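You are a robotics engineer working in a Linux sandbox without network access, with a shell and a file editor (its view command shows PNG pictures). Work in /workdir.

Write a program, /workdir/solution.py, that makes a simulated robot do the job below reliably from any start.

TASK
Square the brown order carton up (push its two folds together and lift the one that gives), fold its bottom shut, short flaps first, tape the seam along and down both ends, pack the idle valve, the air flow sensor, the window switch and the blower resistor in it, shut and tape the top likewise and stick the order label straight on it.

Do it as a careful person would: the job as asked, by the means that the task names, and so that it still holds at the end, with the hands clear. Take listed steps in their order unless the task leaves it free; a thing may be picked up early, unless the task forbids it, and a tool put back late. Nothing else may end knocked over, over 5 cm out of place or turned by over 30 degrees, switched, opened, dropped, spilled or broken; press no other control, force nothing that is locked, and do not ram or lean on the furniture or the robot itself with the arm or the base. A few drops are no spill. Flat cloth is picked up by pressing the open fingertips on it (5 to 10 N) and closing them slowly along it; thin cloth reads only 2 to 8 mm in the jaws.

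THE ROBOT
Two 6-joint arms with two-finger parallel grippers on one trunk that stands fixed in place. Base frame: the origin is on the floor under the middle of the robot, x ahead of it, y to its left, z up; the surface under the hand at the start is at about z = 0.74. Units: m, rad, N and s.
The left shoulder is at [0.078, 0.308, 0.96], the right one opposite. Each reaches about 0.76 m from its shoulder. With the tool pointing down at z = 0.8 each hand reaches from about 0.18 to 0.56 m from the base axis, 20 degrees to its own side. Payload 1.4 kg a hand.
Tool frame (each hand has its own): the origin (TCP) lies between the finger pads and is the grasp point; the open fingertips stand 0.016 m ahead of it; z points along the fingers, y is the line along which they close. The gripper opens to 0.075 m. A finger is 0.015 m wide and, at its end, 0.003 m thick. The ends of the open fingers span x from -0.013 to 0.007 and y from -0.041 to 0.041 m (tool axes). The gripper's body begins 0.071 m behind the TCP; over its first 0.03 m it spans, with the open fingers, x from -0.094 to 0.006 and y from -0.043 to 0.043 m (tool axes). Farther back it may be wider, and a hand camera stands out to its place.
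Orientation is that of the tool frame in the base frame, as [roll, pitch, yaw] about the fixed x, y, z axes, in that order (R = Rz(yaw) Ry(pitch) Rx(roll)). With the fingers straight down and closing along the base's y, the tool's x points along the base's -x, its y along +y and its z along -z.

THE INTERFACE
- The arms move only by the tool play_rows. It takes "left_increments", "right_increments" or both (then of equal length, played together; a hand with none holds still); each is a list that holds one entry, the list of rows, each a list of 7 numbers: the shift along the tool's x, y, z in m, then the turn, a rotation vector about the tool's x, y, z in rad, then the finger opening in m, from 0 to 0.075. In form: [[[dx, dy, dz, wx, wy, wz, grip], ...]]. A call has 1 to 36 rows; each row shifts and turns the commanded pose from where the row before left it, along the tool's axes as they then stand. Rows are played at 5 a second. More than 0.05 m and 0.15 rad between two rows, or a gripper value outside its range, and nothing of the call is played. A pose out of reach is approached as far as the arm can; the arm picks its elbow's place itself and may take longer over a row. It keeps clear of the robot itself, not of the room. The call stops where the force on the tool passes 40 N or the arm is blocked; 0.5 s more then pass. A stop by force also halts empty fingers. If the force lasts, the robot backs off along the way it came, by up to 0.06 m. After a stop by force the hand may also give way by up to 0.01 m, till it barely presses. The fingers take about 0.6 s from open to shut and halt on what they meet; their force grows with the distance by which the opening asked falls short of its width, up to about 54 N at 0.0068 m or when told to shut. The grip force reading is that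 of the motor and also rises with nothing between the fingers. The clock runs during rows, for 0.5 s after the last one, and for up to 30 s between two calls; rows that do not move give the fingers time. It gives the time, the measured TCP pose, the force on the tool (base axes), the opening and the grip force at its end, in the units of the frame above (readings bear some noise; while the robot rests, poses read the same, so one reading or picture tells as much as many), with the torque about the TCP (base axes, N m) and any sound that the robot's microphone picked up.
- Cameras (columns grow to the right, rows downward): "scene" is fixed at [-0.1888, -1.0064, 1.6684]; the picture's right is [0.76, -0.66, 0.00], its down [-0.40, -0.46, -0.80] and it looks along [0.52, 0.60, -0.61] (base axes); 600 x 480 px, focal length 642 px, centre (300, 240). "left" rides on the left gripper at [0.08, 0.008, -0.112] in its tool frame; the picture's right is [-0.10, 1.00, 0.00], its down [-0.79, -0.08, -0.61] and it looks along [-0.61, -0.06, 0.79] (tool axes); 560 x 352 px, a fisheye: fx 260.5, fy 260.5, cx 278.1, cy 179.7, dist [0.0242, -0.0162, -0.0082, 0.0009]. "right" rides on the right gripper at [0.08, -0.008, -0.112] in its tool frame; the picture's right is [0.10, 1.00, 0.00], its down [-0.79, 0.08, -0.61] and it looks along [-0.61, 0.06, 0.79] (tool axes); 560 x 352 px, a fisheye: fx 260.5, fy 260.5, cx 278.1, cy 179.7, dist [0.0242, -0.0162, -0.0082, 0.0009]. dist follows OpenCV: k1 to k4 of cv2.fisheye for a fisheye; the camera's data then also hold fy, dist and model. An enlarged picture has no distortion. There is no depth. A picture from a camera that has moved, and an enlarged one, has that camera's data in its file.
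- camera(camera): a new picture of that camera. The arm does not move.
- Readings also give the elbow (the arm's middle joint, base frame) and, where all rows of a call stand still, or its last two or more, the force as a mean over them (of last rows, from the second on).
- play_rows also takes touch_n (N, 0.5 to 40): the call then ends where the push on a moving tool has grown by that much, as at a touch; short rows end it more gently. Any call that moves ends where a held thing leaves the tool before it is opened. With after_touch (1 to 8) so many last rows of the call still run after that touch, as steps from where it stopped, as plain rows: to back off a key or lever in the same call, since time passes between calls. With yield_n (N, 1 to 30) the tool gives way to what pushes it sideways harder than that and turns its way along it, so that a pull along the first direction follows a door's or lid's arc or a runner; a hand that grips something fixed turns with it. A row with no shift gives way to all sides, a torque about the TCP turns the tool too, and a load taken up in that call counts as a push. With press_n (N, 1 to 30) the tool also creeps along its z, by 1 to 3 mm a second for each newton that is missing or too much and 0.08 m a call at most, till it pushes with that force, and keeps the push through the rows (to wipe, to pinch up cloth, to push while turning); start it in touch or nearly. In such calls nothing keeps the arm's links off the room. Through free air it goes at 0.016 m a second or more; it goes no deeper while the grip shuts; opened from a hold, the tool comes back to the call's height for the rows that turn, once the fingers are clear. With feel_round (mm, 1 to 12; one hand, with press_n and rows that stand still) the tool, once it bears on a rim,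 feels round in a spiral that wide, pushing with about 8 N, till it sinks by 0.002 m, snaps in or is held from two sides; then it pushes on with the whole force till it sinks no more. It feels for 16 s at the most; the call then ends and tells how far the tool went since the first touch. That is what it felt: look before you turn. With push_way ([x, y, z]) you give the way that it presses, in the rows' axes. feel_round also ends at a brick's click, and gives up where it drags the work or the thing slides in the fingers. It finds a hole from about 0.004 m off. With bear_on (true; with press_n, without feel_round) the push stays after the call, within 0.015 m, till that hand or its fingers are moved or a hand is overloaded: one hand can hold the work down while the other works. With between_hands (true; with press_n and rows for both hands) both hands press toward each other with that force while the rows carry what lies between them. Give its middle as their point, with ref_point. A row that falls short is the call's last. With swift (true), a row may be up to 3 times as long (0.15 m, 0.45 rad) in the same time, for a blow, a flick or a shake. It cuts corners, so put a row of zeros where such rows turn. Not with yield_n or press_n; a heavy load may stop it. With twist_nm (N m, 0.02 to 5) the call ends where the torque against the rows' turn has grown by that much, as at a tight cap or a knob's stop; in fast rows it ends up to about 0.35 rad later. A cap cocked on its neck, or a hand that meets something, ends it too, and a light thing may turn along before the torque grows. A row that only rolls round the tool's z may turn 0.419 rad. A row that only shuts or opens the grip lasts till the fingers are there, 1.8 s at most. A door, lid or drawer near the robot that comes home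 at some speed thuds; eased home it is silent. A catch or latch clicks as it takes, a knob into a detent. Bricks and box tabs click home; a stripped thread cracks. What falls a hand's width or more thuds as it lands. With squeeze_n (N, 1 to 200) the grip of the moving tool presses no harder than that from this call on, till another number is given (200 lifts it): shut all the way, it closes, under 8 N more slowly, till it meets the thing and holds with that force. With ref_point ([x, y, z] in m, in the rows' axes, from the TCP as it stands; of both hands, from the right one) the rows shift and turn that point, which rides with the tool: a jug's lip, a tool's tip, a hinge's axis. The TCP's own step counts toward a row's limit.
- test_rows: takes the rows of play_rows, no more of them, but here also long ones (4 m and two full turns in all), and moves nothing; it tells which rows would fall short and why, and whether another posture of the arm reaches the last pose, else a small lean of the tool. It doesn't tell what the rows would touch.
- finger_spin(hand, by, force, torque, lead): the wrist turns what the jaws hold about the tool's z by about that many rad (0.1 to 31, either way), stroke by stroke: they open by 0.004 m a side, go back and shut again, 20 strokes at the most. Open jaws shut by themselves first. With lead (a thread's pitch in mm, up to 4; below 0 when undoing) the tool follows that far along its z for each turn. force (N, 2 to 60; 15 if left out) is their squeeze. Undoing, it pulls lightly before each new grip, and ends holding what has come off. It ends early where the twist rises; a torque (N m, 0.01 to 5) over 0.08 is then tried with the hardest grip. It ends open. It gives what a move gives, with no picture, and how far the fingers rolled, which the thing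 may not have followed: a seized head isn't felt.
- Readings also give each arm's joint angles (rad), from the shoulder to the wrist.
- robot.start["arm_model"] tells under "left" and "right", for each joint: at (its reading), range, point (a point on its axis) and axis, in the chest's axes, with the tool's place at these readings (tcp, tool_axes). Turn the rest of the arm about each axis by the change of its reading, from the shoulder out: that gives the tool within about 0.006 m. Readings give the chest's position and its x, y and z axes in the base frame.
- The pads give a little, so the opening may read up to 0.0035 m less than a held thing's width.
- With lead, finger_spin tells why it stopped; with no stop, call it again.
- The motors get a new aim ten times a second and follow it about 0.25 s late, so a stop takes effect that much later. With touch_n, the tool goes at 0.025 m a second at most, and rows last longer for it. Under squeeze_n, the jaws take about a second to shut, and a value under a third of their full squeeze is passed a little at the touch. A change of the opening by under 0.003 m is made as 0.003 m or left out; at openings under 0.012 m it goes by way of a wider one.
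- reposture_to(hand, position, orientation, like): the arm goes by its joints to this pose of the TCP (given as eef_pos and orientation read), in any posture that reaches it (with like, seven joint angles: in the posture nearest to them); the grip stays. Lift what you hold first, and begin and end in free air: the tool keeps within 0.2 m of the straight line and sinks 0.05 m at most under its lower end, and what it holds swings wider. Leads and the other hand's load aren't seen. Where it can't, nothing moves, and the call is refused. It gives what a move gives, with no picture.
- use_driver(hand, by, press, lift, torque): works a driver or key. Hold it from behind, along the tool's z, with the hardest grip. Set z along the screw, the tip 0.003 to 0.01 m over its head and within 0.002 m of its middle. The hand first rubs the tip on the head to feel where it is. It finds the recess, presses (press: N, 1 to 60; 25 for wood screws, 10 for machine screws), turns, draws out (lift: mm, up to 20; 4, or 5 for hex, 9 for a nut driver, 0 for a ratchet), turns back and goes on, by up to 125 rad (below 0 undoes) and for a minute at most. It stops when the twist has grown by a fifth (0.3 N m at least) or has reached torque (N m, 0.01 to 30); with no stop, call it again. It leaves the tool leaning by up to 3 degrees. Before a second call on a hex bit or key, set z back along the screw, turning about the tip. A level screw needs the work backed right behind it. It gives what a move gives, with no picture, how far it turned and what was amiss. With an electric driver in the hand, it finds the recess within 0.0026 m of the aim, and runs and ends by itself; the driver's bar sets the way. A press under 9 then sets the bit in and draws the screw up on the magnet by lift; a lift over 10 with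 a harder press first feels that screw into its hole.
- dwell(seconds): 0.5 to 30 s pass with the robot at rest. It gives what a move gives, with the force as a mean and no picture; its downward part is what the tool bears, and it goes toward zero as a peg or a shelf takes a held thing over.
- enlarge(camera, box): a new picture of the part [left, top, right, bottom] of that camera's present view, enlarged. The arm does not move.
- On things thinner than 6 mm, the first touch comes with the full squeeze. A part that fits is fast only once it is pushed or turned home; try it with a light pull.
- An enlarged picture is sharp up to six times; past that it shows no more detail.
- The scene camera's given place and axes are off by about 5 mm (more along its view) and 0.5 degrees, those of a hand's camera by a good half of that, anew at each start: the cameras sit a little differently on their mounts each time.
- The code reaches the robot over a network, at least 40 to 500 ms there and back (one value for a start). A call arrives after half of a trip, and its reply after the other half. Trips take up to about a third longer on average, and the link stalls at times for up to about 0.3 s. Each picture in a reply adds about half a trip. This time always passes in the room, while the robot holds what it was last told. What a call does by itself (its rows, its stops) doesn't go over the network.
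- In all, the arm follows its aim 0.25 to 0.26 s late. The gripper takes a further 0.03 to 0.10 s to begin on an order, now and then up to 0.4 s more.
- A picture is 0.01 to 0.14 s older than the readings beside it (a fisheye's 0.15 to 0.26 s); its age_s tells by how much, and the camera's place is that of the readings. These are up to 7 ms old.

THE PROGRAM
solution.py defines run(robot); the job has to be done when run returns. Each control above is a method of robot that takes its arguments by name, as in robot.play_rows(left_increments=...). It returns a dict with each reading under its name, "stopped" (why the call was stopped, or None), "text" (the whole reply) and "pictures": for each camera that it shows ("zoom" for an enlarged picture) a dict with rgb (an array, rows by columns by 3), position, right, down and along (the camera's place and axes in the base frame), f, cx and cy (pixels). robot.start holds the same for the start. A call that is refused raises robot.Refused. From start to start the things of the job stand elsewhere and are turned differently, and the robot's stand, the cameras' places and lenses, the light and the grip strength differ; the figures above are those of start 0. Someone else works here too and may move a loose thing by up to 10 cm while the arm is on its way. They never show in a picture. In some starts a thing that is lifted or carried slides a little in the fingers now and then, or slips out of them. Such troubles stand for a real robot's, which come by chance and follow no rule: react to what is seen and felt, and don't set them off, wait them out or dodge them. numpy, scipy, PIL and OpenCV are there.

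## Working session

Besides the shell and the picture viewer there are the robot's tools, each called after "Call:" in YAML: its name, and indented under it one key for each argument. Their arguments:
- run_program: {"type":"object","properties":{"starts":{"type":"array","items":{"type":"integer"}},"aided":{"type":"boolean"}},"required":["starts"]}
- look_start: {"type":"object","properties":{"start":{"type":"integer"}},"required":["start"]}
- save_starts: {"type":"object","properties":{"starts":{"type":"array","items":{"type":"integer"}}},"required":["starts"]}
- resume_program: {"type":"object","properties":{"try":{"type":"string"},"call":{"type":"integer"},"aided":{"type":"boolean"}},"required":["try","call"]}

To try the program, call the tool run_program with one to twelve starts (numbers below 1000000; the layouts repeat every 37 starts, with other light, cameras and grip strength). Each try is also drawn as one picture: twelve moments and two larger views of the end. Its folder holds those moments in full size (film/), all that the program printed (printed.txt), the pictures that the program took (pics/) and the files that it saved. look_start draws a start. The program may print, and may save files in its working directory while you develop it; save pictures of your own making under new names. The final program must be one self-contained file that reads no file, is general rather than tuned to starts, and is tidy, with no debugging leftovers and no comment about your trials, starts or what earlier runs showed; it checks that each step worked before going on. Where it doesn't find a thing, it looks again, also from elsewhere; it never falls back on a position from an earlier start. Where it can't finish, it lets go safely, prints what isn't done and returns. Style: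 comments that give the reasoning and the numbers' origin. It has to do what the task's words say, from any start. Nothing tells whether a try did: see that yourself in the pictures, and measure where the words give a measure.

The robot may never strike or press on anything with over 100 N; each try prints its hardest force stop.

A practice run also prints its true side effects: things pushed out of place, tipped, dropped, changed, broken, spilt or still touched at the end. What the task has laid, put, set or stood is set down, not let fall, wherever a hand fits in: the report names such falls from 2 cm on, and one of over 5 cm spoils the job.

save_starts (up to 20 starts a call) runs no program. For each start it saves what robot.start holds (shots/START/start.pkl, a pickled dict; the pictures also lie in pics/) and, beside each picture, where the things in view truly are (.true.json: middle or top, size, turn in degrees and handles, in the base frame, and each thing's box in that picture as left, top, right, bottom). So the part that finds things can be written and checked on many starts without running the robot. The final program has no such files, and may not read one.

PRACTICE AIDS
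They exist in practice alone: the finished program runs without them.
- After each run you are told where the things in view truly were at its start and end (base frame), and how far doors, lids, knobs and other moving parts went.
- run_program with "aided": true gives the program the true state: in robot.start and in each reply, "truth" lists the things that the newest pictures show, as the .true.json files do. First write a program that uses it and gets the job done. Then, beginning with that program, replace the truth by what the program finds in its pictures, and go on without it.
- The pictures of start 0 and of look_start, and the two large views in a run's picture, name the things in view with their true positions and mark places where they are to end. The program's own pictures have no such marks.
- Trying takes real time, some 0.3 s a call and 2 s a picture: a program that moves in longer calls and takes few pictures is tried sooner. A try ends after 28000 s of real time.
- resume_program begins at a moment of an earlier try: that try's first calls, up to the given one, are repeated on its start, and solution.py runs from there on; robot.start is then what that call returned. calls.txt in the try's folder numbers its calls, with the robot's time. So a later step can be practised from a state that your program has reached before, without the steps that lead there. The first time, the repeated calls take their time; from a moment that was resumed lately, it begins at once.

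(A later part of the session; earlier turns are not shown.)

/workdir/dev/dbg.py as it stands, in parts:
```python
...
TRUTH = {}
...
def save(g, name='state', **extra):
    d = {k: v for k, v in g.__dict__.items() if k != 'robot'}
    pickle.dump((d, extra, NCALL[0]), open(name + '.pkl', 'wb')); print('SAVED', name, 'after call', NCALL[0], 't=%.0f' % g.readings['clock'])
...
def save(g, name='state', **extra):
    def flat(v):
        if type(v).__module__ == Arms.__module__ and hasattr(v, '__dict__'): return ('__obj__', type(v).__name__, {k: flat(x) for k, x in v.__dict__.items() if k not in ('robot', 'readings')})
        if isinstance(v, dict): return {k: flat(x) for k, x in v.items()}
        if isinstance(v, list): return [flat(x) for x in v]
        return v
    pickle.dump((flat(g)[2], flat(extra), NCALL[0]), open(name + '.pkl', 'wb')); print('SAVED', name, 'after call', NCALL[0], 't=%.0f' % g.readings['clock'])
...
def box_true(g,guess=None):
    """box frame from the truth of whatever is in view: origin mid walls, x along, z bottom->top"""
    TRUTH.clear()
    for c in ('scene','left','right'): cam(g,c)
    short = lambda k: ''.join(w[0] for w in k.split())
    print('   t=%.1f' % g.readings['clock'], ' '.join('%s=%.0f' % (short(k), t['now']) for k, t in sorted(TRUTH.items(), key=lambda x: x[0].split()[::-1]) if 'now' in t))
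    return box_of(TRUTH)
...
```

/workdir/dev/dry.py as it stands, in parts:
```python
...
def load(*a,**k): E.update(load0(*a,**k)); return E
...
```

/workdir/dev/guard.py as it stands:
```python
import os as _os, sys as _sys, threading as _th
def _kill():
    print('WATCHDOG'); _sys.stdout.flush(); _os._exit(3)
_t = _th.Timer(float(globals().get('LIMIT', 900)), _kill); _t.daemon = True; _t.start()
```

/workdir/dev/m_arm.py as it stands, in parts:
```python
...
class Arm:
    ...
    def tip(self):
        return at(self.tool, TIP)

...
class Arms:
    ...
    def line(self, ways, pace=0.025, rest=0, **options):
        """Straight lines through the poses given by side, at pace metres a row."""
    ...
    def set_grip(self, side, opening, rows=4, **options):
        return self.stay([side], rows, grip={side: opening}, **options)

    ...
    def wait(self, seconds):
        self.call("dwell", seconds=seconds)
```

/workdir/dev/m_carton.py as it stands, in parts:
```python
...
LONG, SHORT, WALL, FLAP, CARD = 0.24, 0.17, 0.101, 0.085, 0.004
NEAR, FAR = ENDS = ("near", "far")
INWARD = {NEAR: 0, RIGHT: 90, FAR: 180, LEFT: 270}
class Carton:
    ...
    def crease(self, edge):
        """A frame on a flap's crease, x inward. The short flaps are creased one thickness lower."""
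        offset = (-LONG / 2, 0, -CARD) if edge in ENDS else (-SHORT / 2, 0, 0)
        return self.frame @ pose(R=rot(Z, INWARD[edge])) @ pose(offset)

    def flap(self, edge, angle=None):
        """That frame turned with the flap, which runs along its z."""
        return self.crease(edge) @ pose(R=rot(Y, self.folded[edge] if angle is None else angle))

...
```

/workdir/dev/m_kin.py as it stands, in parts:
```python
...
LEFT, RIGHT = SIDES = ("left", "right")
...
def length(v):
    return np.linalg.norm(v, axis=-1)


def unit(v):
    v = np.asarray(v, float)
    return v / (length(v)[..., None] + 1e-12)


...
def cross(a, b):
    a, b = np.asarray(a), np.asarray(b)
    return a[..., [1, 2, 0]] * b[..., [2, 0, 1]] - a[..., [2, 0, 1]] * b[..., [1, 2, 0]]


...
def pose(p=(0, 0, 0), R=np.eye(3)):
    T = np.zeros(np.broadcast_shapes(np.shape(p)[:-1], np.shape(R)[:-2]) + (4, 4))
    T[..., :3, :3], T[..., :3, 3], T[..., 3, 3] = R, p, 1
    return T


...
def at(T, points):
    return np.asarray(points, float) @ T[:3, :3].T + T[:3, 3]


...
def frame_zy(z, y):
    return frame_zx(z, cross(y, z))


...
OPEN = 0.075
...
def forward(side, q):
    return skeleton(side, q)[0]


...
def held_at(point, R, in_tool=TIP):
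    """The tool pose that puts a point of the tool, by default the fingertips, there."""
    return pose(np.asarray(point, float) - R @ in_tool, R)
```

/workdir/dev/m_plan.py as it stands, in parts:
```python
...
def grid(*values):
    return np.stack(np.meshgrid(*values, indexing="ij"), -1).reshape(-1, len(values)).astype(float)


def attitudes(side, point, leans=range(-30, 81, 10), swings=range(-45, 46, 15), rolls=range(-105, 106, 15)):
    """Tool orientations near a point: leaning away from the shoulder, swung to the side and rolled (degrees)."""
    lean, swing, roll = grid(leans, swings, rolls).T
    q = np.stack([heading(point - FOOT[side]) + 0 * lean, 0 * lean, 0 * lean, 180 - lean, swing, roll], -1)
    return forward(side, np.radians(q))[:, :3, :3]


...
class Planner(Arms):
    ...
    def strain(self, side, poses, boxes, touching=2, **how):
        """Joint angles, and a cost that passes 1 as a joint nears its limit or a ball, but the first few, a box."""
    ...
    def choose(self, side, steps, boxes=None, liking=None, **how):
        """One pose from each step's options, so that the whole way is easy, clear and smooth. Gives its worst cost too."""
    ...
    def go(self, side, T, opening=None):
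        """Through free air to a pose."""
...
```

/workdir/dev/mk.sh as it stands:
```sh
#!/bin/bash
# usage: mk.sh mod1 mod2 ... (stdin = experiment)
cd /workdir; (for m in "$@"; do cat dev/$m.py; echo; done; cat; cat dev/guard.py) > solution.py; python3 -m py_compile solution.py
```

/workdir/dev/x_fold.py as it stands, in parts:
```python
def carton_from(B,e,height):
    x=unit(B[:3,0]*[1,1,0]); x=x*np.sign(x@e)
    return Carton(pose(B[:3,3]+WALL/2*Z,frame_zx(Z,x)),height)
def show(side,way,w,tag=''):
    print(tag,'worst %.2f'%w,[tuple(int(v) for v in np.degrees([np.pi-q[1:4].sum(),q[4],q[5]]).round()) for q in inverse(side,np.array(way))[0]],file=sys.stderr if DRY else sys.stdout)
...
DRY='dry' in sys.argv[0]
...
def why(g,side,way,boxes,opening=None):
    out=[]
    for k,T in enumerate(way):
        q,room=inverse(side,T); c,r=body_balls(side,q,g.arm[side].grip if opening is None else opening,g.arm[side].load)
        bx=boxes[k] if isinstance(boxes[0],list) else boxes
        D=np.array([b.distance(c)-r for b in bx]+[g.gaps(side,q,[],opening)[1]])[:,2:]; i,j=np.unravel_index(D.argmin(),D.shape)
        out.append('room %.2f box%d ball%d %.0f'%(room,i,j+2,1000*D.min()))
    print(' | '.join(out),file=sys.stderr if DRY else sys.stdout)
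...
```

Call:
resume_program:
  try: "033_start12"
  call: 193
  aided: true

```text
start 12: the program ran to its end; ended at 425 s after 44 calls; force stops 0; side effects: none; picture: runs/034_start12/film.png
truly, at the start (base frame, m): idle valve middle [0.483, 0.214, 0.759], turned 80.0 degrees; brown order carton inside top [0.418, 0.004, 0.829], turned -80.0 degrees; air flow sensor middle [0.234, 0.353, 0.754], turned 81.0 degrees; window switch middle [0.346, 0.389, 0.756], turned 45.0 degrees; blower resistor middle [0.275, 0.27, 0.756], turned 174.0 degrees; order label middle [0.566, 0.279, 0.816], turned -80.0 degrees; brown order carton front bottom flap middle [0.37, -0.005, 0.743], turned to 0.0 degrees (shut 90.0, open 0.0); brown order carton left bottom flap middle [0.367, 0.03, 0.749], turned to 0.0 degrees (shut 90.0, open 0.0); brown order carton back bottom flap middle [0.4, -0.172, 0.752], turned to 0.0 degrees (shut 90.0, open 0.0); brown order carton left wall middle [0.456, 0.046, 0.749], turned to 2.0 degrees (shut 90.0, open 0.0); brown order carton right bottom flap middle [0.41, -0.206, 0.746], turned to -0.0 degrees (shut 90.0, open 0.0); brown order carton back wall middle [0.492, -0.155, 0.752], turned to 178.0 degrees (shut 90.0, open 0.0); brown order carton right wall middle [0.498, -0.19, 0.746], turned to 2.0 degrees (shut 90.0, open 0.0); brown order carton left top flap middle [0.544, 0.062, 0.749], turned to 0.0 degrees (shut 90.0, open 0.0); brown order carton front top flap middle [0.554, 0.028, 0.743], turned to 0.0 degrees (shut 90.0, open 0.0); label feeder middle [0.592, 0.284, 0.778], turned -80.0 degrees
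truly, at the end (base frame, m): brown order carton middle [0.36, -0.077, 0.877], turned -152.0 degrees; idle valve middle [0.483, 0.223, 0.759], turned 93.0 degrees; brown order carton inside top [0.401, -0.154, 0.922], turned -152.0 degrees; air flow sensor middle [0.234, 0.353, 0.754], turned 81.0 degrees; window switch middle [0.346, 0.389, 0.756], turned 45.0 degrees; blower resistor middle [0.275, 0.27, 0.756], turned 174.0 degrees; order label middle [0.566, 0.28, 0.816], turned -80.0 degrees; brown order carton left bottom flap middle [0.469, -0.115, 0.907], turned to 112.7 degrees (shut 90.0, open 0.0); brown order carton left wall middle [0.505, -0.098, 0.877], turned to 87.5 degrees (shut 90.0, open 0.0); brown order carton back bottom flap middle [0.435, -0.234, 0.971], turned to -0.1 degrees (shut 90.0, open 0.0); brown order carton back wall middle [0.435, -0.234, 0.877], turned to 92.5 degrees (shut 90.0, open 0.0); brown order carton front bottom flap middle [0.36, -0.077, 0.971], turned to -0.6 degrees (shut 90.0, open 0.0); brown order carton right bottom flap middle [0.325, -0.196, 0.943], turned to 64.6 degrees (shut 90.0, open 0.0); brown order carton left top flap middle [0.504, -0.098, 0.787], turned to 1.0 degrees (shut 90.0, open 0.0); brown order carton back top flap middle [0.435, -0.233, 0.783], turned to 0.3 degrees (shut 90.0, open 0.0); brown order carton right wall middle [0.29, -0.213, 0.877], turned to 87.5 degrees (shut 90.0, open 0.0)
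truly, parts that move: brown order carton front bottom flap turns from 90 (shut) to 0 (open) degrees: 0 at the start, -0.6 to 0 on the way, -0.6 at the end; brown order carton left bottom flap turns from 90 (shut) to 0 (open) degrees: 0 at the start, 0 to 172 on the way, 112.7 at the end; brown order carton back bottom flap turns from 90 (shut) to 0 (open) degrees: 0 at the start, -0.1 to 0.1 on the way, -0.1 at the end; brown order carton left wall turns from 90 (shut) to 0 (open) degrees: 2 at the start, 2 to 88.8 on the way, 87.5 at the end; brown order carton right bottom flap turns from 90 (shut) to 0 (open) degrees: -0 at the start, -0 to 74.3 on the way, 64.6 at the end; brown order carton back wall turns from 90 (shut) to 0 (open) degrees: 178 at the start, 91.2 to 178 on the way, 92.5 at the end; brown order carton right wall turns from 90 (shut) to 0 (open) degrees: 2 at the start, 2 to 88.8 on the way, 87.5 at the end; brown order carton left top flap turns from 90 (shut) to 0 (open) degrees: 0 at the start, 0 to 1.2 on the way, 1 at the end
 right t=250.7 aim [ 0.5113 -0.149   0.9062] err mm [-5.7  3.3 -8.9] dq [0.2 0.6 0.4 0.3 1.4 0.3] F [-1.7  0.8  5.1] Tq [-0.08, 0.09, -0.06] gap 0.0745 0.0
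   t=250.7 bbf=0 fbf=-1 lbf=125 rbf=64 btf=0 ftf=1 ltf=1 bw=92 lw=88 [0.4, -0.154, 0.922] -155.0
 right t=252.8 aim [ 0.5183 -0.1458  0.9014] err mm [-6.9  3.5 -8.5] dq [ 0.1  0.8 -0.2  1.2  1.8  0.4] F [-6.3 -3.   2.8] Tq [-0.02, 0.01, -0.01] gap 0.0402 3.6
   t=252.8 bbf=0 fbf=-1 lbf=139 rbf=64 btf=0 ftf=1 ltf=1 bw=91 lw=89
      box [ 0.3979 -0.1558  0.8774] x [-0.91 -0.42 -0.  ] yaw -155.2 z [-0.  0. -1.] n 9 res 2.2
 right t=254.7 aim [ 0.5225 -0.144   0.8986] err mm [-5.7  4.6 -5.2] dq [ 0.2  0.5 -0.5  1.3  1.7  0.4] F [-5.5 -2.8  4.4] Tq [0.03, 0.05, -0.01] gap 0.0222 3.3
   t=254.7 bbf=0 fbf=-1 lbf=159 rbf=64 btf=0 ftf=1 ltf=1 bw=91 lw=89
      box [ 0.3955 -0.1569  0.8774] x [-0.91 -0.42 -0.  ] yaw -155.1 z [ 0.  0. -1.] n 9 res 2.3
 right t=256.6 aim [ 0.5253 -0.1427  0.8967] err mm [-5.4  4.6 -2.6] dq [ 0.1  0.3 -0.7  1.5  1.8  0.4] F [-6.3 -2.6  4.8] Tq [-0.05, 0.31, -0.12] gap 0.0137 18.1
   t=256.6 bbf=0 fbf=-1 lbf=172 rbf=64 btf=0 ftf=1 ltf=1 bw=91 lw=89
      box [ 0.3948 -0.1573  0.8774] x [-0.91 -0.42 -0.  ] yaw -155.1 z [ 0.  0. -1.] n 9 res 2.9
   t=260.0 bbf=0 fbf=-1 lbf=95 rbf=64 btf=0 ltf=1 bw=92 lw=88 rw=88 [0.406, -0.154, 0.922] -154.0
   t=285.8 bbf=0 fbf=-1 lbf=166 rbf=64 btf=0 ftf=1 ltf=1 bw=92 lw=88 [0.398, -0.157, 0.922] -153.0
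   t=288.9 bbf=0 fbf=-1 lbf=111 rbf=64 btf=0 ltf=1 bw=92 lw=88 rw=88 [0.404, -0.155, 0.922] -153.0
   t=323.6 bbf=0 fbf=-1 lbf=167 rbf=64 btf=0 ftf=1 ltf=1 bw=92 lw=88 [0.395, -0.157, 0.922] -153.0
   t=326.6 bbf=0 fbf=-1 lbf=112 rbf=65 btf=0 ltf=1 bw=92 lw=88 rw=88 [0.402, -0.155, 0.922] -152.0
   t=391.3 bbf=-0 fbf=-1 lbf=166 rbf=65 btf=0 ftf=1 ltf=1 bw=92 lw=88 [0.394, -0.156, 0.922] -153.0
   t=394.4 bbf=-0 fbf=-1 lbf=113 rbf=65 btf=0 ltf=1 bw=92 lw=88 rw=88 [0.401, -0.154, 0.922] -152.0
   t=425.0 bbf=-0 fbf=-1 lbf=113 rbf=65 btf=0 ltf=1 bw=92 lw=88 rw=88 [0.401, -0.154, 0.922] -152.0
```

```bash
cd /workdir; cat > dev/m_fold.py <<'E'

# ------------------------------------------------------------------ folding the flaps
# A crease resists with 0.25 to 0.5 N m, far more than the light carton's friction on
# the table can answer. So no flap is pushed from the side: it is twisted in the jaws,
# or pressed from straight above.

BITE = 0.025                                  # how far the fingers reach over a flap's edge
# The four long edges of the shut fingers: where each begins at the tip, and the way it runs.
RIDGE_START = np.array([[x, y, 0.016] for x in (0.007, -0.008) for y in (0.003, -0.003)])
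RIDGE_WAY = np.array([[x, y, -1] for x in (0, -1) for y in (0.36, -0.36)])


def astride(holds, carton, edge, angle, lean, reach, finger=0.0):
    """Tool poses with the jaws across a flap. holds: place along the crease, tilt along it and which way round.
    The point that lies finger metres outward of the jaws' middle comes onto the flap, reach from the crease."""
    spot, tilt, turned = holds.T
    tilt = np.radians(tilt)[:, None]
    R = carton.flap(edge, lean)[:3, :3] @ frame_zy(np.sin(tilt) * Y - np.cos(tilt) * Z, turned[:, None] * X)
    point = at(carton.flap(edge, angle), spot[:, None] * Y + reach * Z)
    return held_at(point + finger * carton.flap(edge, lean)[:3, 0], R)


class Folding(Planner):

    def easiest(self, side, holds, steps):
        """The hold that makes all steps easiest. Each step lists its variants: poses, opening, boxes, dislike."""
        costs = [np.array([self.strain(side, poses, boxes, opening=opening)[1] + dislike
                           for poses, opening, boxes, dislike in step]) for step in steps]
        best = np.argmin(sum(cost.min(0) for cost in costs) + 10 * np.abs(holds[:, 0]) + np.abs(holds[:, 1]) / 100)
        chosen = [step[cost[:, best].argmin()] for step, cost in zip(steps, costs)]
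        return [(poses[best], opening) for poses, opening, _, _ in chosen]

    def twist_flap(self, edge, until):
        """Turn a flap in the jaws as far as the hand has room, then let them gape and press on with the outer tip."""
        carton = self.carton
        holds = grid(np.linspace(-1, 1, 7) * (0.05 if edge in ENDS else 0.075), range(-50, 51, 10), (1, -1))
        boxes = self.boxes("carton") + carton.boxes(**{edge: 180})
        angles, steps = (0, 20, 35, 47, 60, 75, until), []
        for angle in angles:
            steps.append([])
            for lean in [lean for lean in (0, 10, 20, 28, 35, 41, 47, 54, 60) if lean <= angle or angle < 47]:
                skew = np.sin(np.radians(angle - lean))
                gape = BITE * abs(skew) + 0.008 * (lean != angle)
                dislike = (angle - lean) ** 2 / 300 if angle <= 60 else (lean - 110 + min(angle, 90)) ** 2 / 900
                poses = astride(holds, carton, edge, angle, lean, FLAP - BITE, np.sign(skew) * gape / 2)
                steps[-1].append((poses, gape, boxes, dislike * (0.1 if lean > angle else 1)))
        way = self.easiest(RIGHT, holds, steps)
        note(self, RIGHT, way, boxes)
        self.go(RIGHT, way[0][0] @ pose(-0.05 * Z), 0.06)
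        self.line({RIGHT: way[0][0]})
        self.set_grip(RIGHT, way[0][1], 5, squeeze_n=30)
        force = 5 if edge in ENDS else 9
        for angle, (T, gape) in zip(angles[1:], way[1:]):
            self.line({RIGHT: T}, pace=0.008, grip={RIGHT: (self.arm[RIGHT].grip, gape)},
                      push={RIGHT: -force * min(angle / 47, 1) * Z})
            trace(self, RIGHT, angle)
        # The flap rises with the hand and slides out between the jaws.
        outward = -carton.crease(edge)[:3, 0]
        self.line({RIGHT: pose(0.075 * Z + 0.015 * outward) @ way[-2][0]}, pace=0.012, push={RIGHT: 0 * Z})

    def stroke_flap(self, edge):
        """The flap next to the shoulder can't be twisted inward. Lay the fingers flat on its edge and stroke it over."""
        carton = self.carton
        inward, along = carton.crease(edge)[:3, :2].T
        R = attitudes(RIGHT, carton.crease(edge)[:3, 3], range(25, 86, 5), range(-30, 31, 10), range(-100, 101, 10))
        ridges = RIDGE_WAY @ np.swapaxes(R, 1, 2)
        slopes = np.degrees(np.arctan2(ridges[..., 2], -ridges @ inward))
        slope, lowest = slopes.min(1), slopes.argmin(1)
        bearing = np.einsum("nij,nj->ni", R, RIDGE_START[lowest] + BITE * unit(RIDGE_WAY[lowest]))
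        angles, steps, liking = (0, 15, 30, 50, 70, 90, 110, 122), [], []
        for angle in angles:
            fit = (slope > angle - 88) & (slope < np.interp(angle, (0, 30, 90, 125), (6, 20, 25, 45)))
            spots = np.repeat((-0.02, 0, 0.02), fit.sum())
            point = at(carton.flap(edge, angle), FLAP * Z) + spots[:, None] * along
            steps.append(pose(point - np.tile(bearing[fit], (3, 1)), np.tile(R[fit], (3, 1, 1))))
            liking.append(10 * np.abs(spots))
        boxes = self.boxes("carton") + carton.boxes(**{edge: 180})
        way, _ = self.choose(RIGHT, steps, [boxes] * len(steps), liking, opening=0)
        note(self, RIGHT, [(T, 0) for T in way], boxes)
        self.go(RIGHT, pose(0.03 * Z) @ way[0], 0)
        for angle, T in zip(angles, way):
            down = np.interp(angle, (0, 15, 30, 70, 110), (3.5, 6.5, 7.5, 5, 3))
            self.line({RIGHT: T}, pace=0.008, push={RIGHT: np.interp(angle, (0, 15, 50), (0.5, 1.2, 0)) * inward - down * Z})
            trace(self, RIGHT, angle)
        self.line({RIGHT: way[-2:2:-1] + [pose(0.03 * Z) @ way[3]]}, pace=0.015, push={RIGHT: 0 * Z})

    def squeeze_crease(self, edge, until, seconds):
        """A short flap springs back by 50 to 75 degrees and would jam the long ones.
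        Press it down with one finger and shut the jaws on it and its wall, so that it stays level."""
        carton = self.carton
        holds = grid(np.linspace(-0.05, 0.05, 11), range(-20, 21, 5), (1, -1))
        boxes = self.boxes("carton") + carton.boxes(**{edge: 180})
        del boxes[2 * list(INWARD).index(edge) - 8:][:0]
        gap = 0.009 + 0.035 * np.tan(np.radians(180 - until))
        first = min(carton.folded[edge], 80)
        stations = [(32, 0.088, OPEN), (first, 0.05, OPEN), (90, 0.05, OPEN), (120, 0.056, OPEN), (until + 6, 0.033, gap)]
        steps = [[(astride(holds, carton, edge, angle, lean, reach, -opening / 2), opening, boxes, lean ** 2 / 900)
                  for lean in range(-30, 41, 5)] for angle, reach, opening in stations]
        way = self.easiest(RIGHT, holds, steps)
        note(self, RIGHT, way, boxes)
        way = [T for T, _ in way]
        self.go(RIGHT, way[0], OPEN)
        self.line({RIGHT: way[1:4]}, pace=0.008, push={RIGHT: -3.5 * Z})
        self.line({RIGHT: way[4]}, pace=0.002, grip={RIGHT: (OPEN, gap)}, squeeze_n=12)
        self.wait(seconds)
        trace(self, RIGHT, until)
        self.line({RIGHT: way[3]}, pace=0.004, grip={RIGHT: (gap, OPEN)})
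        self.line({RIGHT: way[2::-1]}, pace=0.012, push={RIGHT: 0 * Z})
E
sed -i '/del boxes\[2/d' dev/m_fold.py
cat >> dev/x_fold.py <<'E'
def note(g,side,way,boxes):
    show(side,[T for T,_ in way],0,[round(float(o),3) for _,o in way])
    if DRY: why(g,side,[T for T,_ in way],boxes,way[-1][1])
def trace(g,side,tag):
    if TRACE:
        a=g.arm[side]; print('  ',tag,'err',((at(a.tool,a.push_at)-at(a.aim,a.push_at))*1000).round(),end=''); angles(g)
TRACE=True
def refind(g,**fold):
    C=g.carton; B=box_true(g,C.frame@pose(-WALL/2*Z)); N=carton_from(B,C.frame[:3,0],C.height); N.folded=dict(C.folded,**fold)
    if not DRY:
        for e in INWARD:
            for t in TRUTH.values():
                if 'flap' in t['name'] and length(N.crease(e)[:3,3]-t['pivot'])<.04: N.folded[e]=t['now']
    g.carton=N; g.solids['carton']=N.boxes()
E
cat > tmp/run.py <<'E'
def run(robot):
    g=Folding(robot); e=load(g,'029_start12','placed'); R=g.arm['right']; L=g.arm['left']
    g.carton=carton_from(e['B'],X,.186)
    g.stroke_flap(NEAR); refind(g,near=62)
    g.squeeze_crease(NEAR,155,3); refind(g,near=90)
    g.twist_flap(FAR,115); refind(g,far=60)
    g.squeeze_crease(FAR,155,3); refind(g,far=90); save(g,'short')
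    g.twist_flap(LEFT,90); refind(g,left=46)
    g.twist_flap(RIGHT,90); refind(g,right=46); save(g,'long')
E
dev/mk.sh m_kin m_arm m_body m_plan m_carton m_fold dbg x_gun x_fold < tmp/run.py; time python3 dev/dry.py
```

```text
dry ok
line 780 right room 0.02 q [31. 25. 57. 87.  8. 11.]
line 781 right room 0.00 q [ 11.  27.  53.  88.   2. -11.][0.0, 0.0, 0.0, 0.0, 0.0, 0.0, 0.0, 0.0] worst 0.00 [(75, -8, -28), (75, -6, -28), (70, -4, -28), (65, -3, -28), (60, -3, -28), (55, -2, -28), (50, -2, -28), (45, -2, -28)]
room 0.30 box0 ball28 62 | room 0.30 box9 ball14 57 | room 0.38 box9 ball14 46 | room 0.45 box9 ball14 35 | room 0.49 box9 ball14 25 | room 0.50 box2 ball18 18 | room 0.50 box2 ball18 19 | room 0.52 box2 ball14 18
[0.075, 0.075, 0.075, 0.075, 0.025] worst 0.00 [(5, 0, -86), (0, 0, -87), (0, 0, -87), (0, 0, -87), (-5, 0, -87)]
room 0.18 box5 ball3 42 | room 0.29 box9 ball13 31 | room 0.38 box2 ball2 13 | room 0.49 box2 ball2 -8 | room 0.42 box2 ball2 3
[0.017, 0.0, 0.0, 0.0, 0.011, 0.024, 0.032] worst 0.00 [(20, -1, 92), (20, -1, 92), (35, -2, 92), (47, -2, 92), (54, -3, 92), (35, -2, 93), (10, 0, 93)]
room 0.37 box9 ball5 26 | room 0.45 box9 ball5 26 | room 0.45 box9 ball9 25 | room 0.45 box9 ball9 25 | room 0.45 box9 ball17 12 | room 0.44 box9 ball8 25 | room 0.44 box9 ball17 17
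[0.075, 0.075, 0.075, 0.075, 0.025] worst 0.00 [(20, 5, -89), (10, 5, -89), (10, 5, -89), (5, 5, -89), (5, 5, -89)]
room 0.30 box5 ball4 51 | room 0.17 box9 ball12 32 | room 0.31 box6 ball3 22 | room 0.25 box6 ball3 -10 | room 0.22 box6 ball3 3
[0.012, 0.0, 0.0, 0.013, 0.019, 0.028, 0.033] worst 0.00 [(12, 8, 12), (11, 19, 6), (8, 36, -1), (6, 36, -4), (5, 36, -6), (9, 21, -2), (10, 10, 0)]
room 0.23 box0 ball28 62 | room 0.29 box0 ball28 62 | room 0.33 box5 ball14 40 | room 0.34 box5 ball14 21 | room 0.37 box5 ball14 5 | room 0.42 box5 ball14 17 | room 0.46 box5 ball14 27
[0.0, 0.0, 0.0, 0.013, 0.021, 0.032, 0.033] worst 0.00 [(10, 2, -11), (10, -20, -2), (5, -36, 5), (4, -36, 8), (5, -29, 7), (10, 0, 0), (10, 0, 0)]
room 0.18 box0 ball28 62 | room 0.27 box9 ball8 49 | room 0.28 box9 ball8 16 | room 0.29 box9 ball8 1 | room 0.33 box9 ball6 -6 | room 0.39 box9 ball6 1 | room 0.45 box9 ball8 -6

real	0m3.166s
user	0m3.172s
sys	0m0.100s
```

Call:
resume_program:
  try: "029_start12"
  call: 144
  aided: true

```text
start 12: the program ran to its end; ended at 294 s after 98 calls; force stops 0; side effects: none; picture: runs/035_start12/film.png
truly, at the start (base frame, m): idle valve middle [0.483, 0.214, 0.759], turned 80.0 degrees; brown order carton inside top [0.418, 0.004, 0.829], turned -80.0 degrees; air flow sensor middle [0.234, 0.353, 0.754], turned 81.0 degrees; window switch middle [0.346, 0.389, 0.756], turned 45.0 degrees; blower resistor middle [0.275, 0.27, 0.756], turned 174.0 degrees; order label middle [0.566, 0.279, 0.816], turned -80.0 degrees; brown order carton front bottom flap middle [0.37, -0.005, 0.743], turned to 0.0 degrees (shut 90.0, open 0.0); brown order carton left bottom flap middle [0.367, 0.03, 0.749], turned to 0.0 degrees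 (shut 90.0, open 0.0); brown order carton back bottom flap middle [0.4, -0.172, 0.752], turned to 0.0 degrees (shut 90.0, open 0.0); brown order carton left wall middle [0.456, 0.046, 0.749], turned to 2.0 degrees (shut 90.0, open 0.0); brown order carton right bottom flap middle [0.41, -0.206, 0.746], turned to -0.0 degrees (shut 90.0, open 0.0); brown order carton back wall middle [0.492, -0.155, 0.752], turned to 178.0 degrees (shut 90.0, open 0.0); brown order carton right wall middle [0.498, -0.19, 0.746], turned to 2.0 degrees (shut 90.0, open 0.0); brown order carton left top flap middle [0.544, 0.062, 0.749], turned to 0.0 degrees (shut 90.0, open 0.0); brown order carton front top flap middle [0.554, 0.028, 0.743], turned to 0.0 degrees (shut 90.0, open 0.0); label feeder middle [0.592, 0.284, 0.778], turned -80.0 degrees
truly, at the end (base frame, m): brown order carton middle [0.351, -0.068, 0.877], turned -154.0 degrees; idle valve middle [0.483, 0.223, 0.759], turned 93.0 degrees; brown order carton inside top [0.389, -0.146, 0.922], turned -154.0 degrees; air flow sensor middle [0.234, 0.353, 0.754], turned 81.0 degrees; window switch middle [0.346, 0.389, 0.756], turned 45.0 degrees; blower resistor middle [0.275, 0.27, 0.756], turned 174.0 degrees; order label middle [0.566, 0.28, 0.816], turned -80.0 degrees; brown order carton back bottom flap middle [0.424, -0.217, 0.97], turned to 9.9 degrees (shut 90.0, open 0.0); brown order carton left bottom flap middle [0.459, -0.111, 0.927], turned to 85.8 degrees (shut 90.0, open 0.0); brown order carton back wall middle [0.427, -0.224, 0.877], turned to 90.4 degrees (shut 90.0, open 0.0); brown order carton right bottom flap middle [0.318, -0.181, 0.929], turned to 83.4 degrees (shut 90.0, open 0.0); brown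 order carton front bottom flap middle [0.354, -0.075, 0.97], turned to 10.6 degrees (shut 90.0, open 0.0); brown order carton left wall middle [0.498, -0.092, 0.877], turned to 89.6 degrees (shut 90.0, open 0.0); brown order carton right wall middle [0.28, -0.2, 0.877], turned to 89.6 degrees (shut 90.0, open 0.0); brown order carton back top flap middle [0.427, -0.223, 0.783], turned to 1.2 degrees (shut 90.0, open 0.0); brown order carton left top flap middle [0.497, -0.092, 0.787], turned to 1.2 degrees (shut 90.0, open 0.0)
truly, parts that move: brown order carton front bottom flap turns from 90 (shut) to 0 (open) degrees: 0 at the start, -0.7 to 32.1 on the way, 10.6 at the end; brown order carton left bottom flap turns from 90 (shut) to 0 (open) degrees: 0 at the start, -0.1 to 151.3 on the way, 85.8 at the end; brown order carton back bottom flap turns from 90 (shut) to 0 (open) degrees: 0 at the start, 0 to 32.8 on the way, 9.9 at the end; brown order carton left wall turns from 90 (shut) to 0 (open) degrees: 2 at the start, 2 to 90.3 on the way, 89.6 at the end; brown order carton right bottom flap turns from 90 (shut) to 0 (open) degrees: -0 at the start, -0 to 145.4 on the way, 83.4 at the end; brown order carton back wall turns from 90 (shut) to 0 (open) degrees: 178 at the start, 89.7 to 178 on the way, 90.4 at the end; brown order carton right wall turns from 90 (shut) to 0 (open) degrees: 2 at the start, 2 to 90.3 on the way, 89.6 at the end; brown order carton left top flap turns from 90 (shut) to 0 (open) degrees: 0 at the start, 0 to 1.2 on the way, 1.2 at the end
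 (5, -5, -88), (5, -5, -88)]
   155 err [-8.  1. -7.]   t=241.4 bbf=0 fbf=-1 lbf=151 rbf=83 btf=0 ftf=1 ltf=1 bw=91 lw=89 [0.398, -0.153, 0.922] -155.0
   t=245.7 bbf=0 fbf=-1 lbf=86 rbf=83 btf=0 ltf=1 bw=91 lw=89 rw=89
      box [ 0.4036 -0.1514  0.8773] x [-0.9  -0.43 -0.  ] yaw -154.4 z [ 0. -0. -1.] n 9 res 2.7
SAVED short after call 204 t=246
[0.0, 0.0, 0.0, 0.013, 0.019, 0.028, 0.033] worst 0.00 [(10, -2, 10), (10, 20, 1), (5, 36, -6), (3, 36, -8), (2, 36, -10), (7, 21, -6), (9, 11, -4)]
   20 err [1. 2. 0.]   t=258.1 bbf=0 fbf=17 lbf=86 rbf=83 ftf=0 rtf=-0 bw=91 lw=89 rw=89 [0.407, -0.152, 0.922] -155.0
   35 err [2. 0. 1.]   t=260.6 bbf=0 fbf=32 lbf=87 rbf=84 ftf=0 rtf=-0 bw=91 lw=89 rw=89 [0.408, -0.153, 0.922] -155.0
   47 err [  2.  -2. -17.]   t=261.9 bbf=0 fbf=22 lbf=86 rbf=83 ftf=-0 rtf=-0 bw=91 lw=89 rw=89 [0.428, -0.194, 0.922] -155.0
   60 err [  2.  -1. -15.]   t=263.2 bbf=0 fbf=20 lbf=86 rbf=83 ftf=-0 rtf=-0 bw=91 lw=89 rw=89 [0.434, -0.207, 0.922] -156.0
   75 err [ 3. -2. -6.]   t=265.6 bbf=0 fbf=17 lbf=86 rbf=83 ftf=1 rtf=-0 bw=91 lw=89 rw=89 [0.434, -0.206, 0.922] -156.0
   90 err [0. 9. 7.]   t=267.5 bbf=0 fbf=16 lbf=86 rbf=83 ftf=2 rtf=-0 bw=91 lw=89 rw=89 [0.43, -0.198, 0.925] -156.0
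   t=269.8 bbf=0 fbf=11 lbf=86 rbf=83 ftf=2 rtf=-0 bw=91 lw=89 rw=89
      box [ 0.4266 -0.1986  0.8773] x [-0.91 -0.42  0.  ] yaw -155.2 z [-0.  0. -1.] n 9 res 2.6
[0.0, 0.0, 0.0, 0.013, 0.021, 0.031, 0.033] worst 0.00 [(19, 8, -21), (24, -15, -17), (24, -32, -14), (23, -33, -12), (22, -26, -10), (21, -7, -10), (21, -7, -9)]
   20 err [-1.  6. -5.]   t=281.7 bbf=18 fbf=11 lbf=86 rbf=84 btf=1 rtf=-0 bw=91 lw=89 rw=89 [0.421, -0.188, 0.922] -155.0
   35 err [-2.  6. -5.]   t=284.1 bbf=33 fbf=11 lbf=86 rbf=85 btf=0 rtf=-0 bw=90 lw=90 rw=90 [0.418, -0.188, 0.922] -154.0
   47 err [-10.   2. -22.]   t=285.4 bbf=22 fbf=11 lbf=86 rbf=84 btf=-1 rtf=-0 bw=90 lw=90 rw=90 [0.395, -0.152, 0.922] -153.0
   60 err [-13.   1. -21.]   t=287.0 bbf=22 fbf=11 lbf=86 rbf=84 btf=-0 rtf=-0 bw=90 lw=90 rw=90 [0.39, -0.146, 0.922] -153.0
   75 err [-7. -8. -8.]   t=289.7 bbf=12 fbf=11 lbf=86 rbf=83 btf=2 rtf=-0 bw=90 lw=90 rw=90 [0.393, -0.15, 0.923] -153.0
   90 err [-4. -9.  7.]   t=290.8 bbf=13 fbf=11 lbf=86 rbf=83 btf=3 rtf=-0 bw=90 lw=90 rw=90 [0.394, -0.153, 0.924] -153.0
   t=293.2 bbf=10 fbf=11 lbf=86 rbf=83 btf=1 ltf=1 bw=90 lw=90 rw=90
      box [ 0.3893 -0.1463  0.8773] x [-0.9  -0.44 -0.  ] yaw -153.7 z [ 0. -0. -1.] n 9 res 2.1
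SAVED long after call 242 t=293
```

```bash
cd /workdir; head -36 $(ls -d runs/* | tail -1)/printed.txt | grep -v '^room\| worst' | sed 's/ [bflr]tf=[-0-9]*//g' | cut -c1-150
```

```text
   0 err [-4.  2. -8.]   t=171.2 bbf=0 fbf=-1 lbf=-0 rbf=2 bw=92 lw=88 rw=88 [0.403, -0.148, 0.922] -157.0
   15 err [-3.  0. -9.]   t=172.4 bbf=0 fbf=-1 lbf=-0 rbf=16 bw=92 lw=88 rw=88 [0.403, -0.148, 0.922] -157.0
   30 err [ -3.  -0. -10.]   t=173.7 bbf=0 fbf=-1 lbf=-0 rbf=32 bw=92 lw=88 rw=88 [0.403, -0.148, 0.922] -157.0
   50 err [-3. -0. -9.]   t=175.2 bbf=0 fbf=-1 lbf=-0 rbf=53 bw=92 lw=88 rw=88 [0.402, -0.147, 0.922] -157.0
   70 err [ -4.  -0. -10.]   t=176.7 bbf=0 fbf=-1 lbf=-0 rbf=75 bw=92 lw=88 rw=88 [0.402, -0.148, 0.922] -157.0
   90 err [ -6.  -2. -10.]   t=178.1 bbf=0 fbf=-1 lbf=-0 rbf=95 bw=92 lw=88 rw=88 [0.402, -0.148, 0.922] -157.0
   110 err [-5. -0. -6.]   t=179.6 bbf=0 fbf=-1 rbf=111 bw=92 lw=88 rw=88 [0.402, -0.148, 0.922] -157.0
   122 err [-3.  1. -3.]   t=180.9 bbf=0 fbf=-1 rbf=121 bw=92 lw=88 rw=88 [0.402, -0.148, 0.922] -157.0
   t=184.2 bbf=0 fbf=-1 lbf=-0 rbf=63 bw=92 lw=88 rw=88
      box [ 0.3963 -0.1496  0.8773] x [-0.93 -0.37  0.  ] yaw -158.1 z [-0. -0. -1.] n 10 res 3.2
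   155 err [ 2.  6. -1.]   t=198.4 bbf=0 fbf=-1 lbf=-0 rbf=145 bw=91 lw=89 rw=89 None None
   t=203.1 bbf=0 fbf=-1 lbf=-0 rbf=84 bw=91 lw=89 rw=89
      box [ 0.3924 -0.1499  0.8773] x [-0.92 -0.38  0.  ] yaw -157.6 z [-0. -0. -1.] n 10 res 2.3
   20 err [-0.  2.  0.]   t=212.7 bbf=0 fbf=-1 lbf=20 rbf=83 bw=91 lw=89 rw=89 [0.394, -0.153, 0.922] -156.0
   35 err [-1.  3. -2.]   t=215.3 bbf=0 fbf=-1 lbf=35 rbf=83 bw=91 lw=89 rw=89 [0.393, -0.154, 0.922] -156.0
   47 err [-2.  3. -3.]   t=217.5 bbf=0 fbf=-1 lbf=47 rbf=83 bw=90 lw=90 rw=90 [0.393, -0.154, 0.922] -156.0
   60 err [ -6.   1. -11.]   t=219.2 bbf=0 fbf=-1 lbf=69 rbf=83 bw=90 lw=90 rw=90 [0.392, -0.155, 0.922] -156.0
   75 err [-2.  3. -6.]   t=222.1 bbf=0 fbf=-1 lbf=78 rbf=83 bw=90 lw=90 rw=90 [0.392, -0.155, 0.922] -156.0
   115 err [ 0.  2. -5.]   t=225.6 bbf=0 fbf=-1 lbf=119 rbf=83 bw=91 lw=89 rw=89 [0.394, -0.154, 0.922] -156.0
   t=228.3 bbf=0 fbf=-1 lbf=61 rbf=83 bw=91 lw=89 rw=89
      box [ 0.3934 -0.1548  0.8773] x [-0.91 -0.41 -0.  ] yaw -156.1 z [ 0. -0. -1.] n 9 res 2.1
   155 err [-8.  1. -7.]   t=241.4 bbf=0 fbf=-1 lbf=151 rbf=83 bw=91 lw=89 [0.398, -0.153, 0.922] -155.0
   t=245.7 bbf=0 fbf=-1 lbf=86 rbf=83 bw=91 lw=89 rw=89
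      box [ 0.4036 -0.1514  0.8773] x [-0.9  -0.43 -0.  ] yaw -154.4 z [ 0. -0. -1.] n 9 res 2.7
SAVED short after call 204 t=246
   20 err [1. 2. 0.]   t=258.1 bbf=0 fbf=17 lbf=86 rbf=83 bw=91 lw=89 rw=89 [0.407, -0.152, 0.922] -155.0
   35 err [2. 0. 1.]   t=260.6 bbf=0 fbf=32 lbf=87 rbf=84 bw=91 lw=89 rw=89 [0.408, -0.153, 0.922] -155.0
   47 err [  2.  -2. -17.]   t=261.9 bbf=0 fbf=22 lbf=86 rbf=83 bw=91 lw=89 rw=89 [0.428, -0.194, 0.922] -155.0
   60 err [  2.  -1. -15.]   t=263.2 bbf=0 fbf=20 lbf=86 rbf=83 bw=91 lw=89 rw=89 [0.434, -0.207, 0.922] -156.0
   75 err [ 3. -2. -6.]   t=265.6 bbf=0 fbf=17 lbf=86 rbf=83 bw=91 lw=89 rw=89 [0.434, -0.206, 0.922] -156.0
   90 err [0. 9. 7.]   t=267.5 bbf=0 fbf=16 lbf=86 rbf=83 bw=91 lw=89 rw=89 [0.43, -0.198, 0.925] -156.0
```

```bash
cd /workdir; python3 - <<'E'
p='dev/m_fold.py'; s=open(p).read()
a=s.index('    def twist_flap'); b=s.index('    def squeeze_crease')
open('dev/old_twist.py','w').write(s[a:b])
s=s[:a]+'''    def stroke_flap(self, side, edge):
        """Lay the shut fingers flat on a flap's edge and stroke it over. With their underside within 25 degrees
        of level, friction holds both on the edge and on the table."""
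        carton = self.carton
        inward, along, _, middle = carton.crease(edge)[:3].T
        backward = inward if edge == FAR else -inward             # from the fingertips to the wrist
        R = attitudes(side, middle, range(15, 86, 5), range(-60, 61, 10), range(-100, 101, 10))
        R = R[-R[:, :, 2] @ backward > 0.8 * np.abs(R[:, :, 2] @ along)]
        ridges = RIDGE_WAY @ np.swapaxes(R, 1, 2)
        slopes = np.degrees(np.arctan2(ridges[..., 2], ridges @ backward))
        slope, lowest = slopes.min(1), (np.arange(len(R)), slopes.argmin(1))
        tips, ridges = (RIDGE_START @ np.swapaxes(R, 1, 2))[lowest], ridges[lowest]
        bearing = tips + BITE * ridges / length(cross(ridges, along))[:, None]
        angles, steps, liking = (0, 15, 30, 50, 70, 88) + (106, 120) * (edge in ENDS), [], []
        for angle in angles:
            point, under = at(carton.flap(edge, angle), FLAP * Z), bearing
            if edge != FAR:
                fit = (slope > max(angle - 88, -10)) & (slope < np.interp(angle, (0, 30, 90, 125), (6, 20, 25, 45)))
            elif angle < 70:
                fit = (slope > 5) & (slope < 25)
            else:
                point, under = at(carton.flap(edge, angle), (FLAP - BITE) * Z), tips
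                fit = slope > 20
            spots = np.repeat(np.linspace(-1, 1, 3) * (0.02 if edge in ENDS else 0.035), fit.sum())
            steps.append(pose(point + spots[:, None] * along - np.tile(under[fit], (3, 1)), np.tile(R[fit], (3, 1, 1))))
            liking.append(10 * np.abs(spots))
        boxes = self.boxes("carton") + carton.boxes(**{edge: 180})
        way, _ = self.choose(side, steps, [boxes] * len(steps), liking, opening=0)
        note(self, side, [(T, 0) for T in way], boxes)
        self.go(side, pose(0.03 * Z) @ way[0], 0)
        # The weight that tips a short flap over, measured; a long crease takes more by its length.
        strength = 1 if edge in ENDS else LONG / SHORT
        for angle, T in zip(angles, way):
            push = np.interp(angle, (0, 15, 50), (0.5, 1.2, 0)) * inward - np.interp(angle, (0, 15, 30, 70, 110), (3.5, 6.5, 7.5, 5, 3)) * Z
            self.line({side: T}, pace=0.008, push={side: strength * push})
            trace(self, side, angle)
        self.line({side: way[-2:2:-1] + [pose(0.035 * Z) @ way[3]]}, pace=0.015, push={side: 0 * Z})

'''+s[b:]
open(p,'w').write(s)
E
cat > tmp/run.py <<'E'
def run(robot):
    g=Folding(robot); e=load(g,'035_start12','short'); R=g.arm['right']; L=g.arm['left']
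    home={s:forward(s,np.radians(q)) for s,q in ((LEFT,[-20,0,90,60,0,0]),(RIGHT,[-20,-10,90,80,0,0]))}
    g.stroke_flap(RIGHT,RIGHT); refind(g,right=46); g.go(RIGHT,home[RIGHT])
    g.stroke_flap(LEFT,LEFT); refind(g,left=46); g.go(LEFT,home[LEFT]); save(g,'long')
E
dev/mk.sh m_kin m_arm m_body m_plan m_carton m_fold dbg x_gun x_fold < tmp/run.py; time python3 dev/dry.py
```

```text
dry ok
[0.0, 0.0, 0.0, 0.0, 0.0, 0.0] worst 0.00 [(18, 49, 46), (21, 48, 41), (19, 45, 45), (18, 43, 40), (15, 42, 43), (11, 41, 44)]
room 0.64 box0 ball28 62 | room 0.70 box0 ball28 62 | room 0.69 box0 ball28 62 | room 0.71 box3 ball3 56 | room 0.74 box3 ball3 36 | room 0.74 box3 ball14 16
[0.0, 0.0, 0.0, 0.0, 0.0, 0.0] worst 0.00 [(65, 21, -81), (65, 22, -81), (65, 22, -81), (64, 23, -82), (64, 23, -82), (59, 23, -82)]
room 0.65 box0 ball28 62 | room 0.65 box0 ball28 62 | room 0.64 box5 ball3 59 | room 0.64 box5 ball3 31 | room 0.63 box5 ball3 19 | room 0.63 box7 ball2 14

real	0m1.698s
user	0m1.675s
sys	0m0.168s
```

Call:
resume_program:
  try: "035_start12"
  call: 204
  aided: true

```text
start 12: the program ran to its end; ended at 288 s after 36 calls; force stops 0; side effects: none; picture: runs/036_start12/film.png
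truly, at the start (base frame, m): idle valve middle [0.483, 0.214, 0.759], turned 80.0 degrees; brown order carton inside top [0.418, 0.004, 0.829], turned -80.0 degrees; air flow sensor middle [0.234, 0.353, 0.754], turned 81.0 degrees; window switch middle [0.346, 0.389, 0.756], turned 45.0 degrees; blower resistor middle [0.275, 0.27, 0.756], turned 174.0 degrees; order label middle [0.566, 0.279, 0.816], turned -80.0 degrees; brown order carton front bottom flap middle [0.37, -0.005, 0.743], turned to 0.0 degrees (shut 90.0, open 0.0); brown order carton left bottom flap middle [0.367, 0.03, 0.749], turned to 0.0 degrees (shut 90.0, open 0.0); brown order carton back bottom flap middle [0.4, -0.172, 0.752], turned to 0.0 degrees (shut 90.0, open 0.0); brown order carton left wall middle [0.456, 0.046, 0.749], turned to 2.0 degrees (shut 90.0, open 0.0); brown order carton right bottom flap middle [0.41, -0.206, 0.746], turned to -0.0 degrees (shut 90.0, open 0.0); brown order carton back wall middle [0.492, -0.155, 0.752], turned to 178.0 degrees (shut 90.0, open 0.0); brown order carton right wall middle [0.498, -0.19, 0.746], turned to 2.0 degrees (shut 90.0, open 0.0); brown order carton left top flap middle [0.544, 0.062, 0.749], turned to 0.0 degrees (shut 90.0, open 0.0); brown order carton front top flap middle [0.554, 0.028, 0.743], turned to 0.0 degrees (shut 90.0, open 0.0); label feeder middle [0.592, 0.284, 0.778], turned -80.0 degrees
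truly, at the end (base frame, m): brown order carton middle [0.376, -0.073, 0.877], turned -157.0 degrees; idle valve middle [0.483, 0.223, 0.759], turned 93.0 degrees; air flow sensor middle [0.234, 0.353, 0.754], turned 81.0 degrees; window switch middle [0.346, 0.389, 0.756], turned 45.0 degrees; blower resistor middle [0.275, 0.27, 0.756], turned 174.0 degrees; order label middle [0.566, 0.28, 0.816], turned -80.0 degrees; brown order carton back bottom flap middle [0.427, -0.206, 0.959], turned to 44.7 degrees (shut 90.0, open 0.0); brown order carton right bottom flap middle [0.335, -0.184, 0.925], turned to 88.2 degrees (shut 90.0, open 0.0); brown order carton right wall middle [0.295, -0.2, 0.877], turned to 88.6 degrees (shut 90.0, open 0.0); brown order carton back wall middle [0.439, -0.234, 0.877], turned to 91.4 degrees (shut 90.0, open 0.0); brown order carton front bottom flap middle [0.389, -0.104, 0.955], turned to 51.3 degrees (shut 90.0, open 0.0); brown order carton right top flap middle [0.295, -0.2, 0.787], turned to -0.0 degrees (shut 90.0, open 0.0); brown order carton left bottom flap middle [0.48, -0.123, 0.925], turned to 88.4 degrees (shut 90.0, open 0.0); label feeder middle [0.592, 0.284, 0.778], turned -80.0 degrees; brown order carton back top flap middle [0.439, -0.234, 0.783], turned to 0.0 degrees (shut 90.0, open 0.0); brown order carton left wall middle [0.52, -0.107, 0.877], turned to 88.6 degrees (shut 90.0, open 0.0)
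truly, parts that move: brown order carton front bottom flap turns from 90 (shut) to 0 (open) degrees: 0 at the start, -0.6 to 90.3 on the way, 51.3 at the end; brown order carton left bottom flap turns from 90 (shut) to 0 (open) degrees: 0 at the start, -0.1 to 151.3 on the way, 88.4 at the end; brown order carton back bottom flap turns from 90 (shut) to 0 (open) degrees: 0 at the start, 0 to 90.2 on the way, 44.7 at the end; brown order carton left wall turns from 90 (shut) to 0 (open) degrees: 2 at the start, 2 to 90.7 on the way, 88.6 at the end; brown order carton right bottom flap turns from 90 (shut) to 0 (open) degrees: -0 at the start, -0 to 145.4 on the way, 88.2 at the end; brown order carton back wall turns from 90 (shut) to 0 (open) degrees: 178 at the start, 89.3 to 178 on the way, 91.4 at the end; brown order carton right wall turns from 90 (shut) to 0 (open) degrees: 2 at the start, 2 to 90.7 on the way, 88.6 at the end; brown order carton left top flap turns from 90 (shut) to 0 (open) degrees: 0 at the start, 0 to 1.2 on the way, 1.2 at the end
[0.0, 0.0, 0.0, 0.0, 0.0, 0.0] worst 0.00 [(18, 49, 46), (21, 48, 41), (19, 45, 45), (18, 43, 40), (15, 42, 43), (11, 41, 44)]
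   0 err [-5.  2. -6.]   t=255.6 bbf=0 fbf=-1 lbf=86 rbf=83 btf=0 ltf=1 rtf=-0 bw=91 lw=89 rw=89 [0.405, -0.15, 0.922] -154.0
   15 err [-1. -3. -8.]   t=257.5 bbf=8 fbf=-1 lbf=86 rbf=83 btf=-0 ftf=2 rtf=-0 bw=91 lw=89 rw=89 [0.405, -0.149, 0.922] -154.0
   30 err [-0. -4. -4.]   t=258.8 bbf=21 fbf=-1 lbf=86 rbf=83 btf=-2 ftf=4 rtf=-0 bw=90 lw=90 rw=90 [0.403, -0.146, 0.922] -154.0
   50 err [-3.  2. -9.]   t=260.6 bbf=50 fbf=-1 lbf=88 rbf=87 btf=4 ftf=-0 rtf=-0 bw=89 lw=91 rw=91 [0.406, -0.154, 0.922] -155.0
   70 err [ -3.   1. -11.]   t=262.1 bbf=72 fbf=-1 lbf=89 rbf=88 btf=5 ftf=-0 rtf=-0 bw=89 lw=91 rw=91 [0.407, -0.155, 0.922] -155.0
   88 err [ -3.   0. -11.]   t=263.6 bbf=90 fbf=-1 lbf=90 rbf=90 btf=5 ftf=-0 rtf=-0 bw=89 lw=91 rw=91 [0.408, -0.157, 0.922] -155.0
   t=265.7 bbf=45 fbf=-1 lbf=88 rbf=86 btf=2 ftf=-0 rtf=-0 bw=89 lw=91 rw=91
      box [ 0.4092 -0.1564  0.8773] x [-0.9  -0.44  0.  ] yaw -154.2 z [-0.  0. -1.] n 10 res 2.3
[0.0, 0.0, 0.0, 0.0, 0.0, 0.0] worst 0.00 [(65, 21, -81), (65, 22, -81), (65, 22, -81), (64, 23, -81), (64, 23, -82), (59, 23, -82)]
   0 err [-2. -6. 13.]   t=275.0 bbf=45 fbf=7 lbf=88 rbf=86 ftf=-0 ltf=1 bw=89 lw=91 rw=91 [0.415, -0.167, 0.922] -157.0
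   15 err [-3. -8.  8.]   t=276.3 bbf=45 fbf=21 lbf=88 rbf=86 ftf=-2 ltf=1 bw=89 lw=91 rw=91 [0.416, -0.17, 0.922] -157.0
   30 err [ -5.  -5. -13.]   t=277.6 bbf=45 fbf=59 lbf=88 rbf=88 ftf=10 ltf=1 bw=90 lw=90 rw=90 [0.406, -0.146, 0.923] -157.0
   50 err [-11.   7. -41.]   t=279.3 bbf=45 fbf=90 lbf=90 rbf=90 btf=0 ftf=12 bw=90 lw=90 rw=90 [0.402, -0.14, 0.924] -157.0
   70 err [ -8.   3. -17.]   t=280.7 bbf=45 fbf=90 lbf=90 rbf=90 btf=7 ftf=-1 bw=90 lw=90 rw=90 [0.411, -0.159, 0.922] -157.0
   88 err [-1. -5. 11.]   t=282.2 bbf=45 fbf=90 lbf=90 rbf=90 btf=4 ftf=-1 bw=91 lw=89 rw=89 [0.421, -0.171, 0.922] -157.0
   t=284.3 bbf=45 fbf=51 lbf=88 rbf=88 btf=0 ftf=2 ltf=1 rtf=-0 bw=91 lw=89 rw=89
      box [ 0.4075 -0.1537  0.8774] x [-0.93 -0.38  0.  ] yaw -157.9 z [-0.  0. -1.] n 11 res 2.0
SAVED long after call 240 t=288
```

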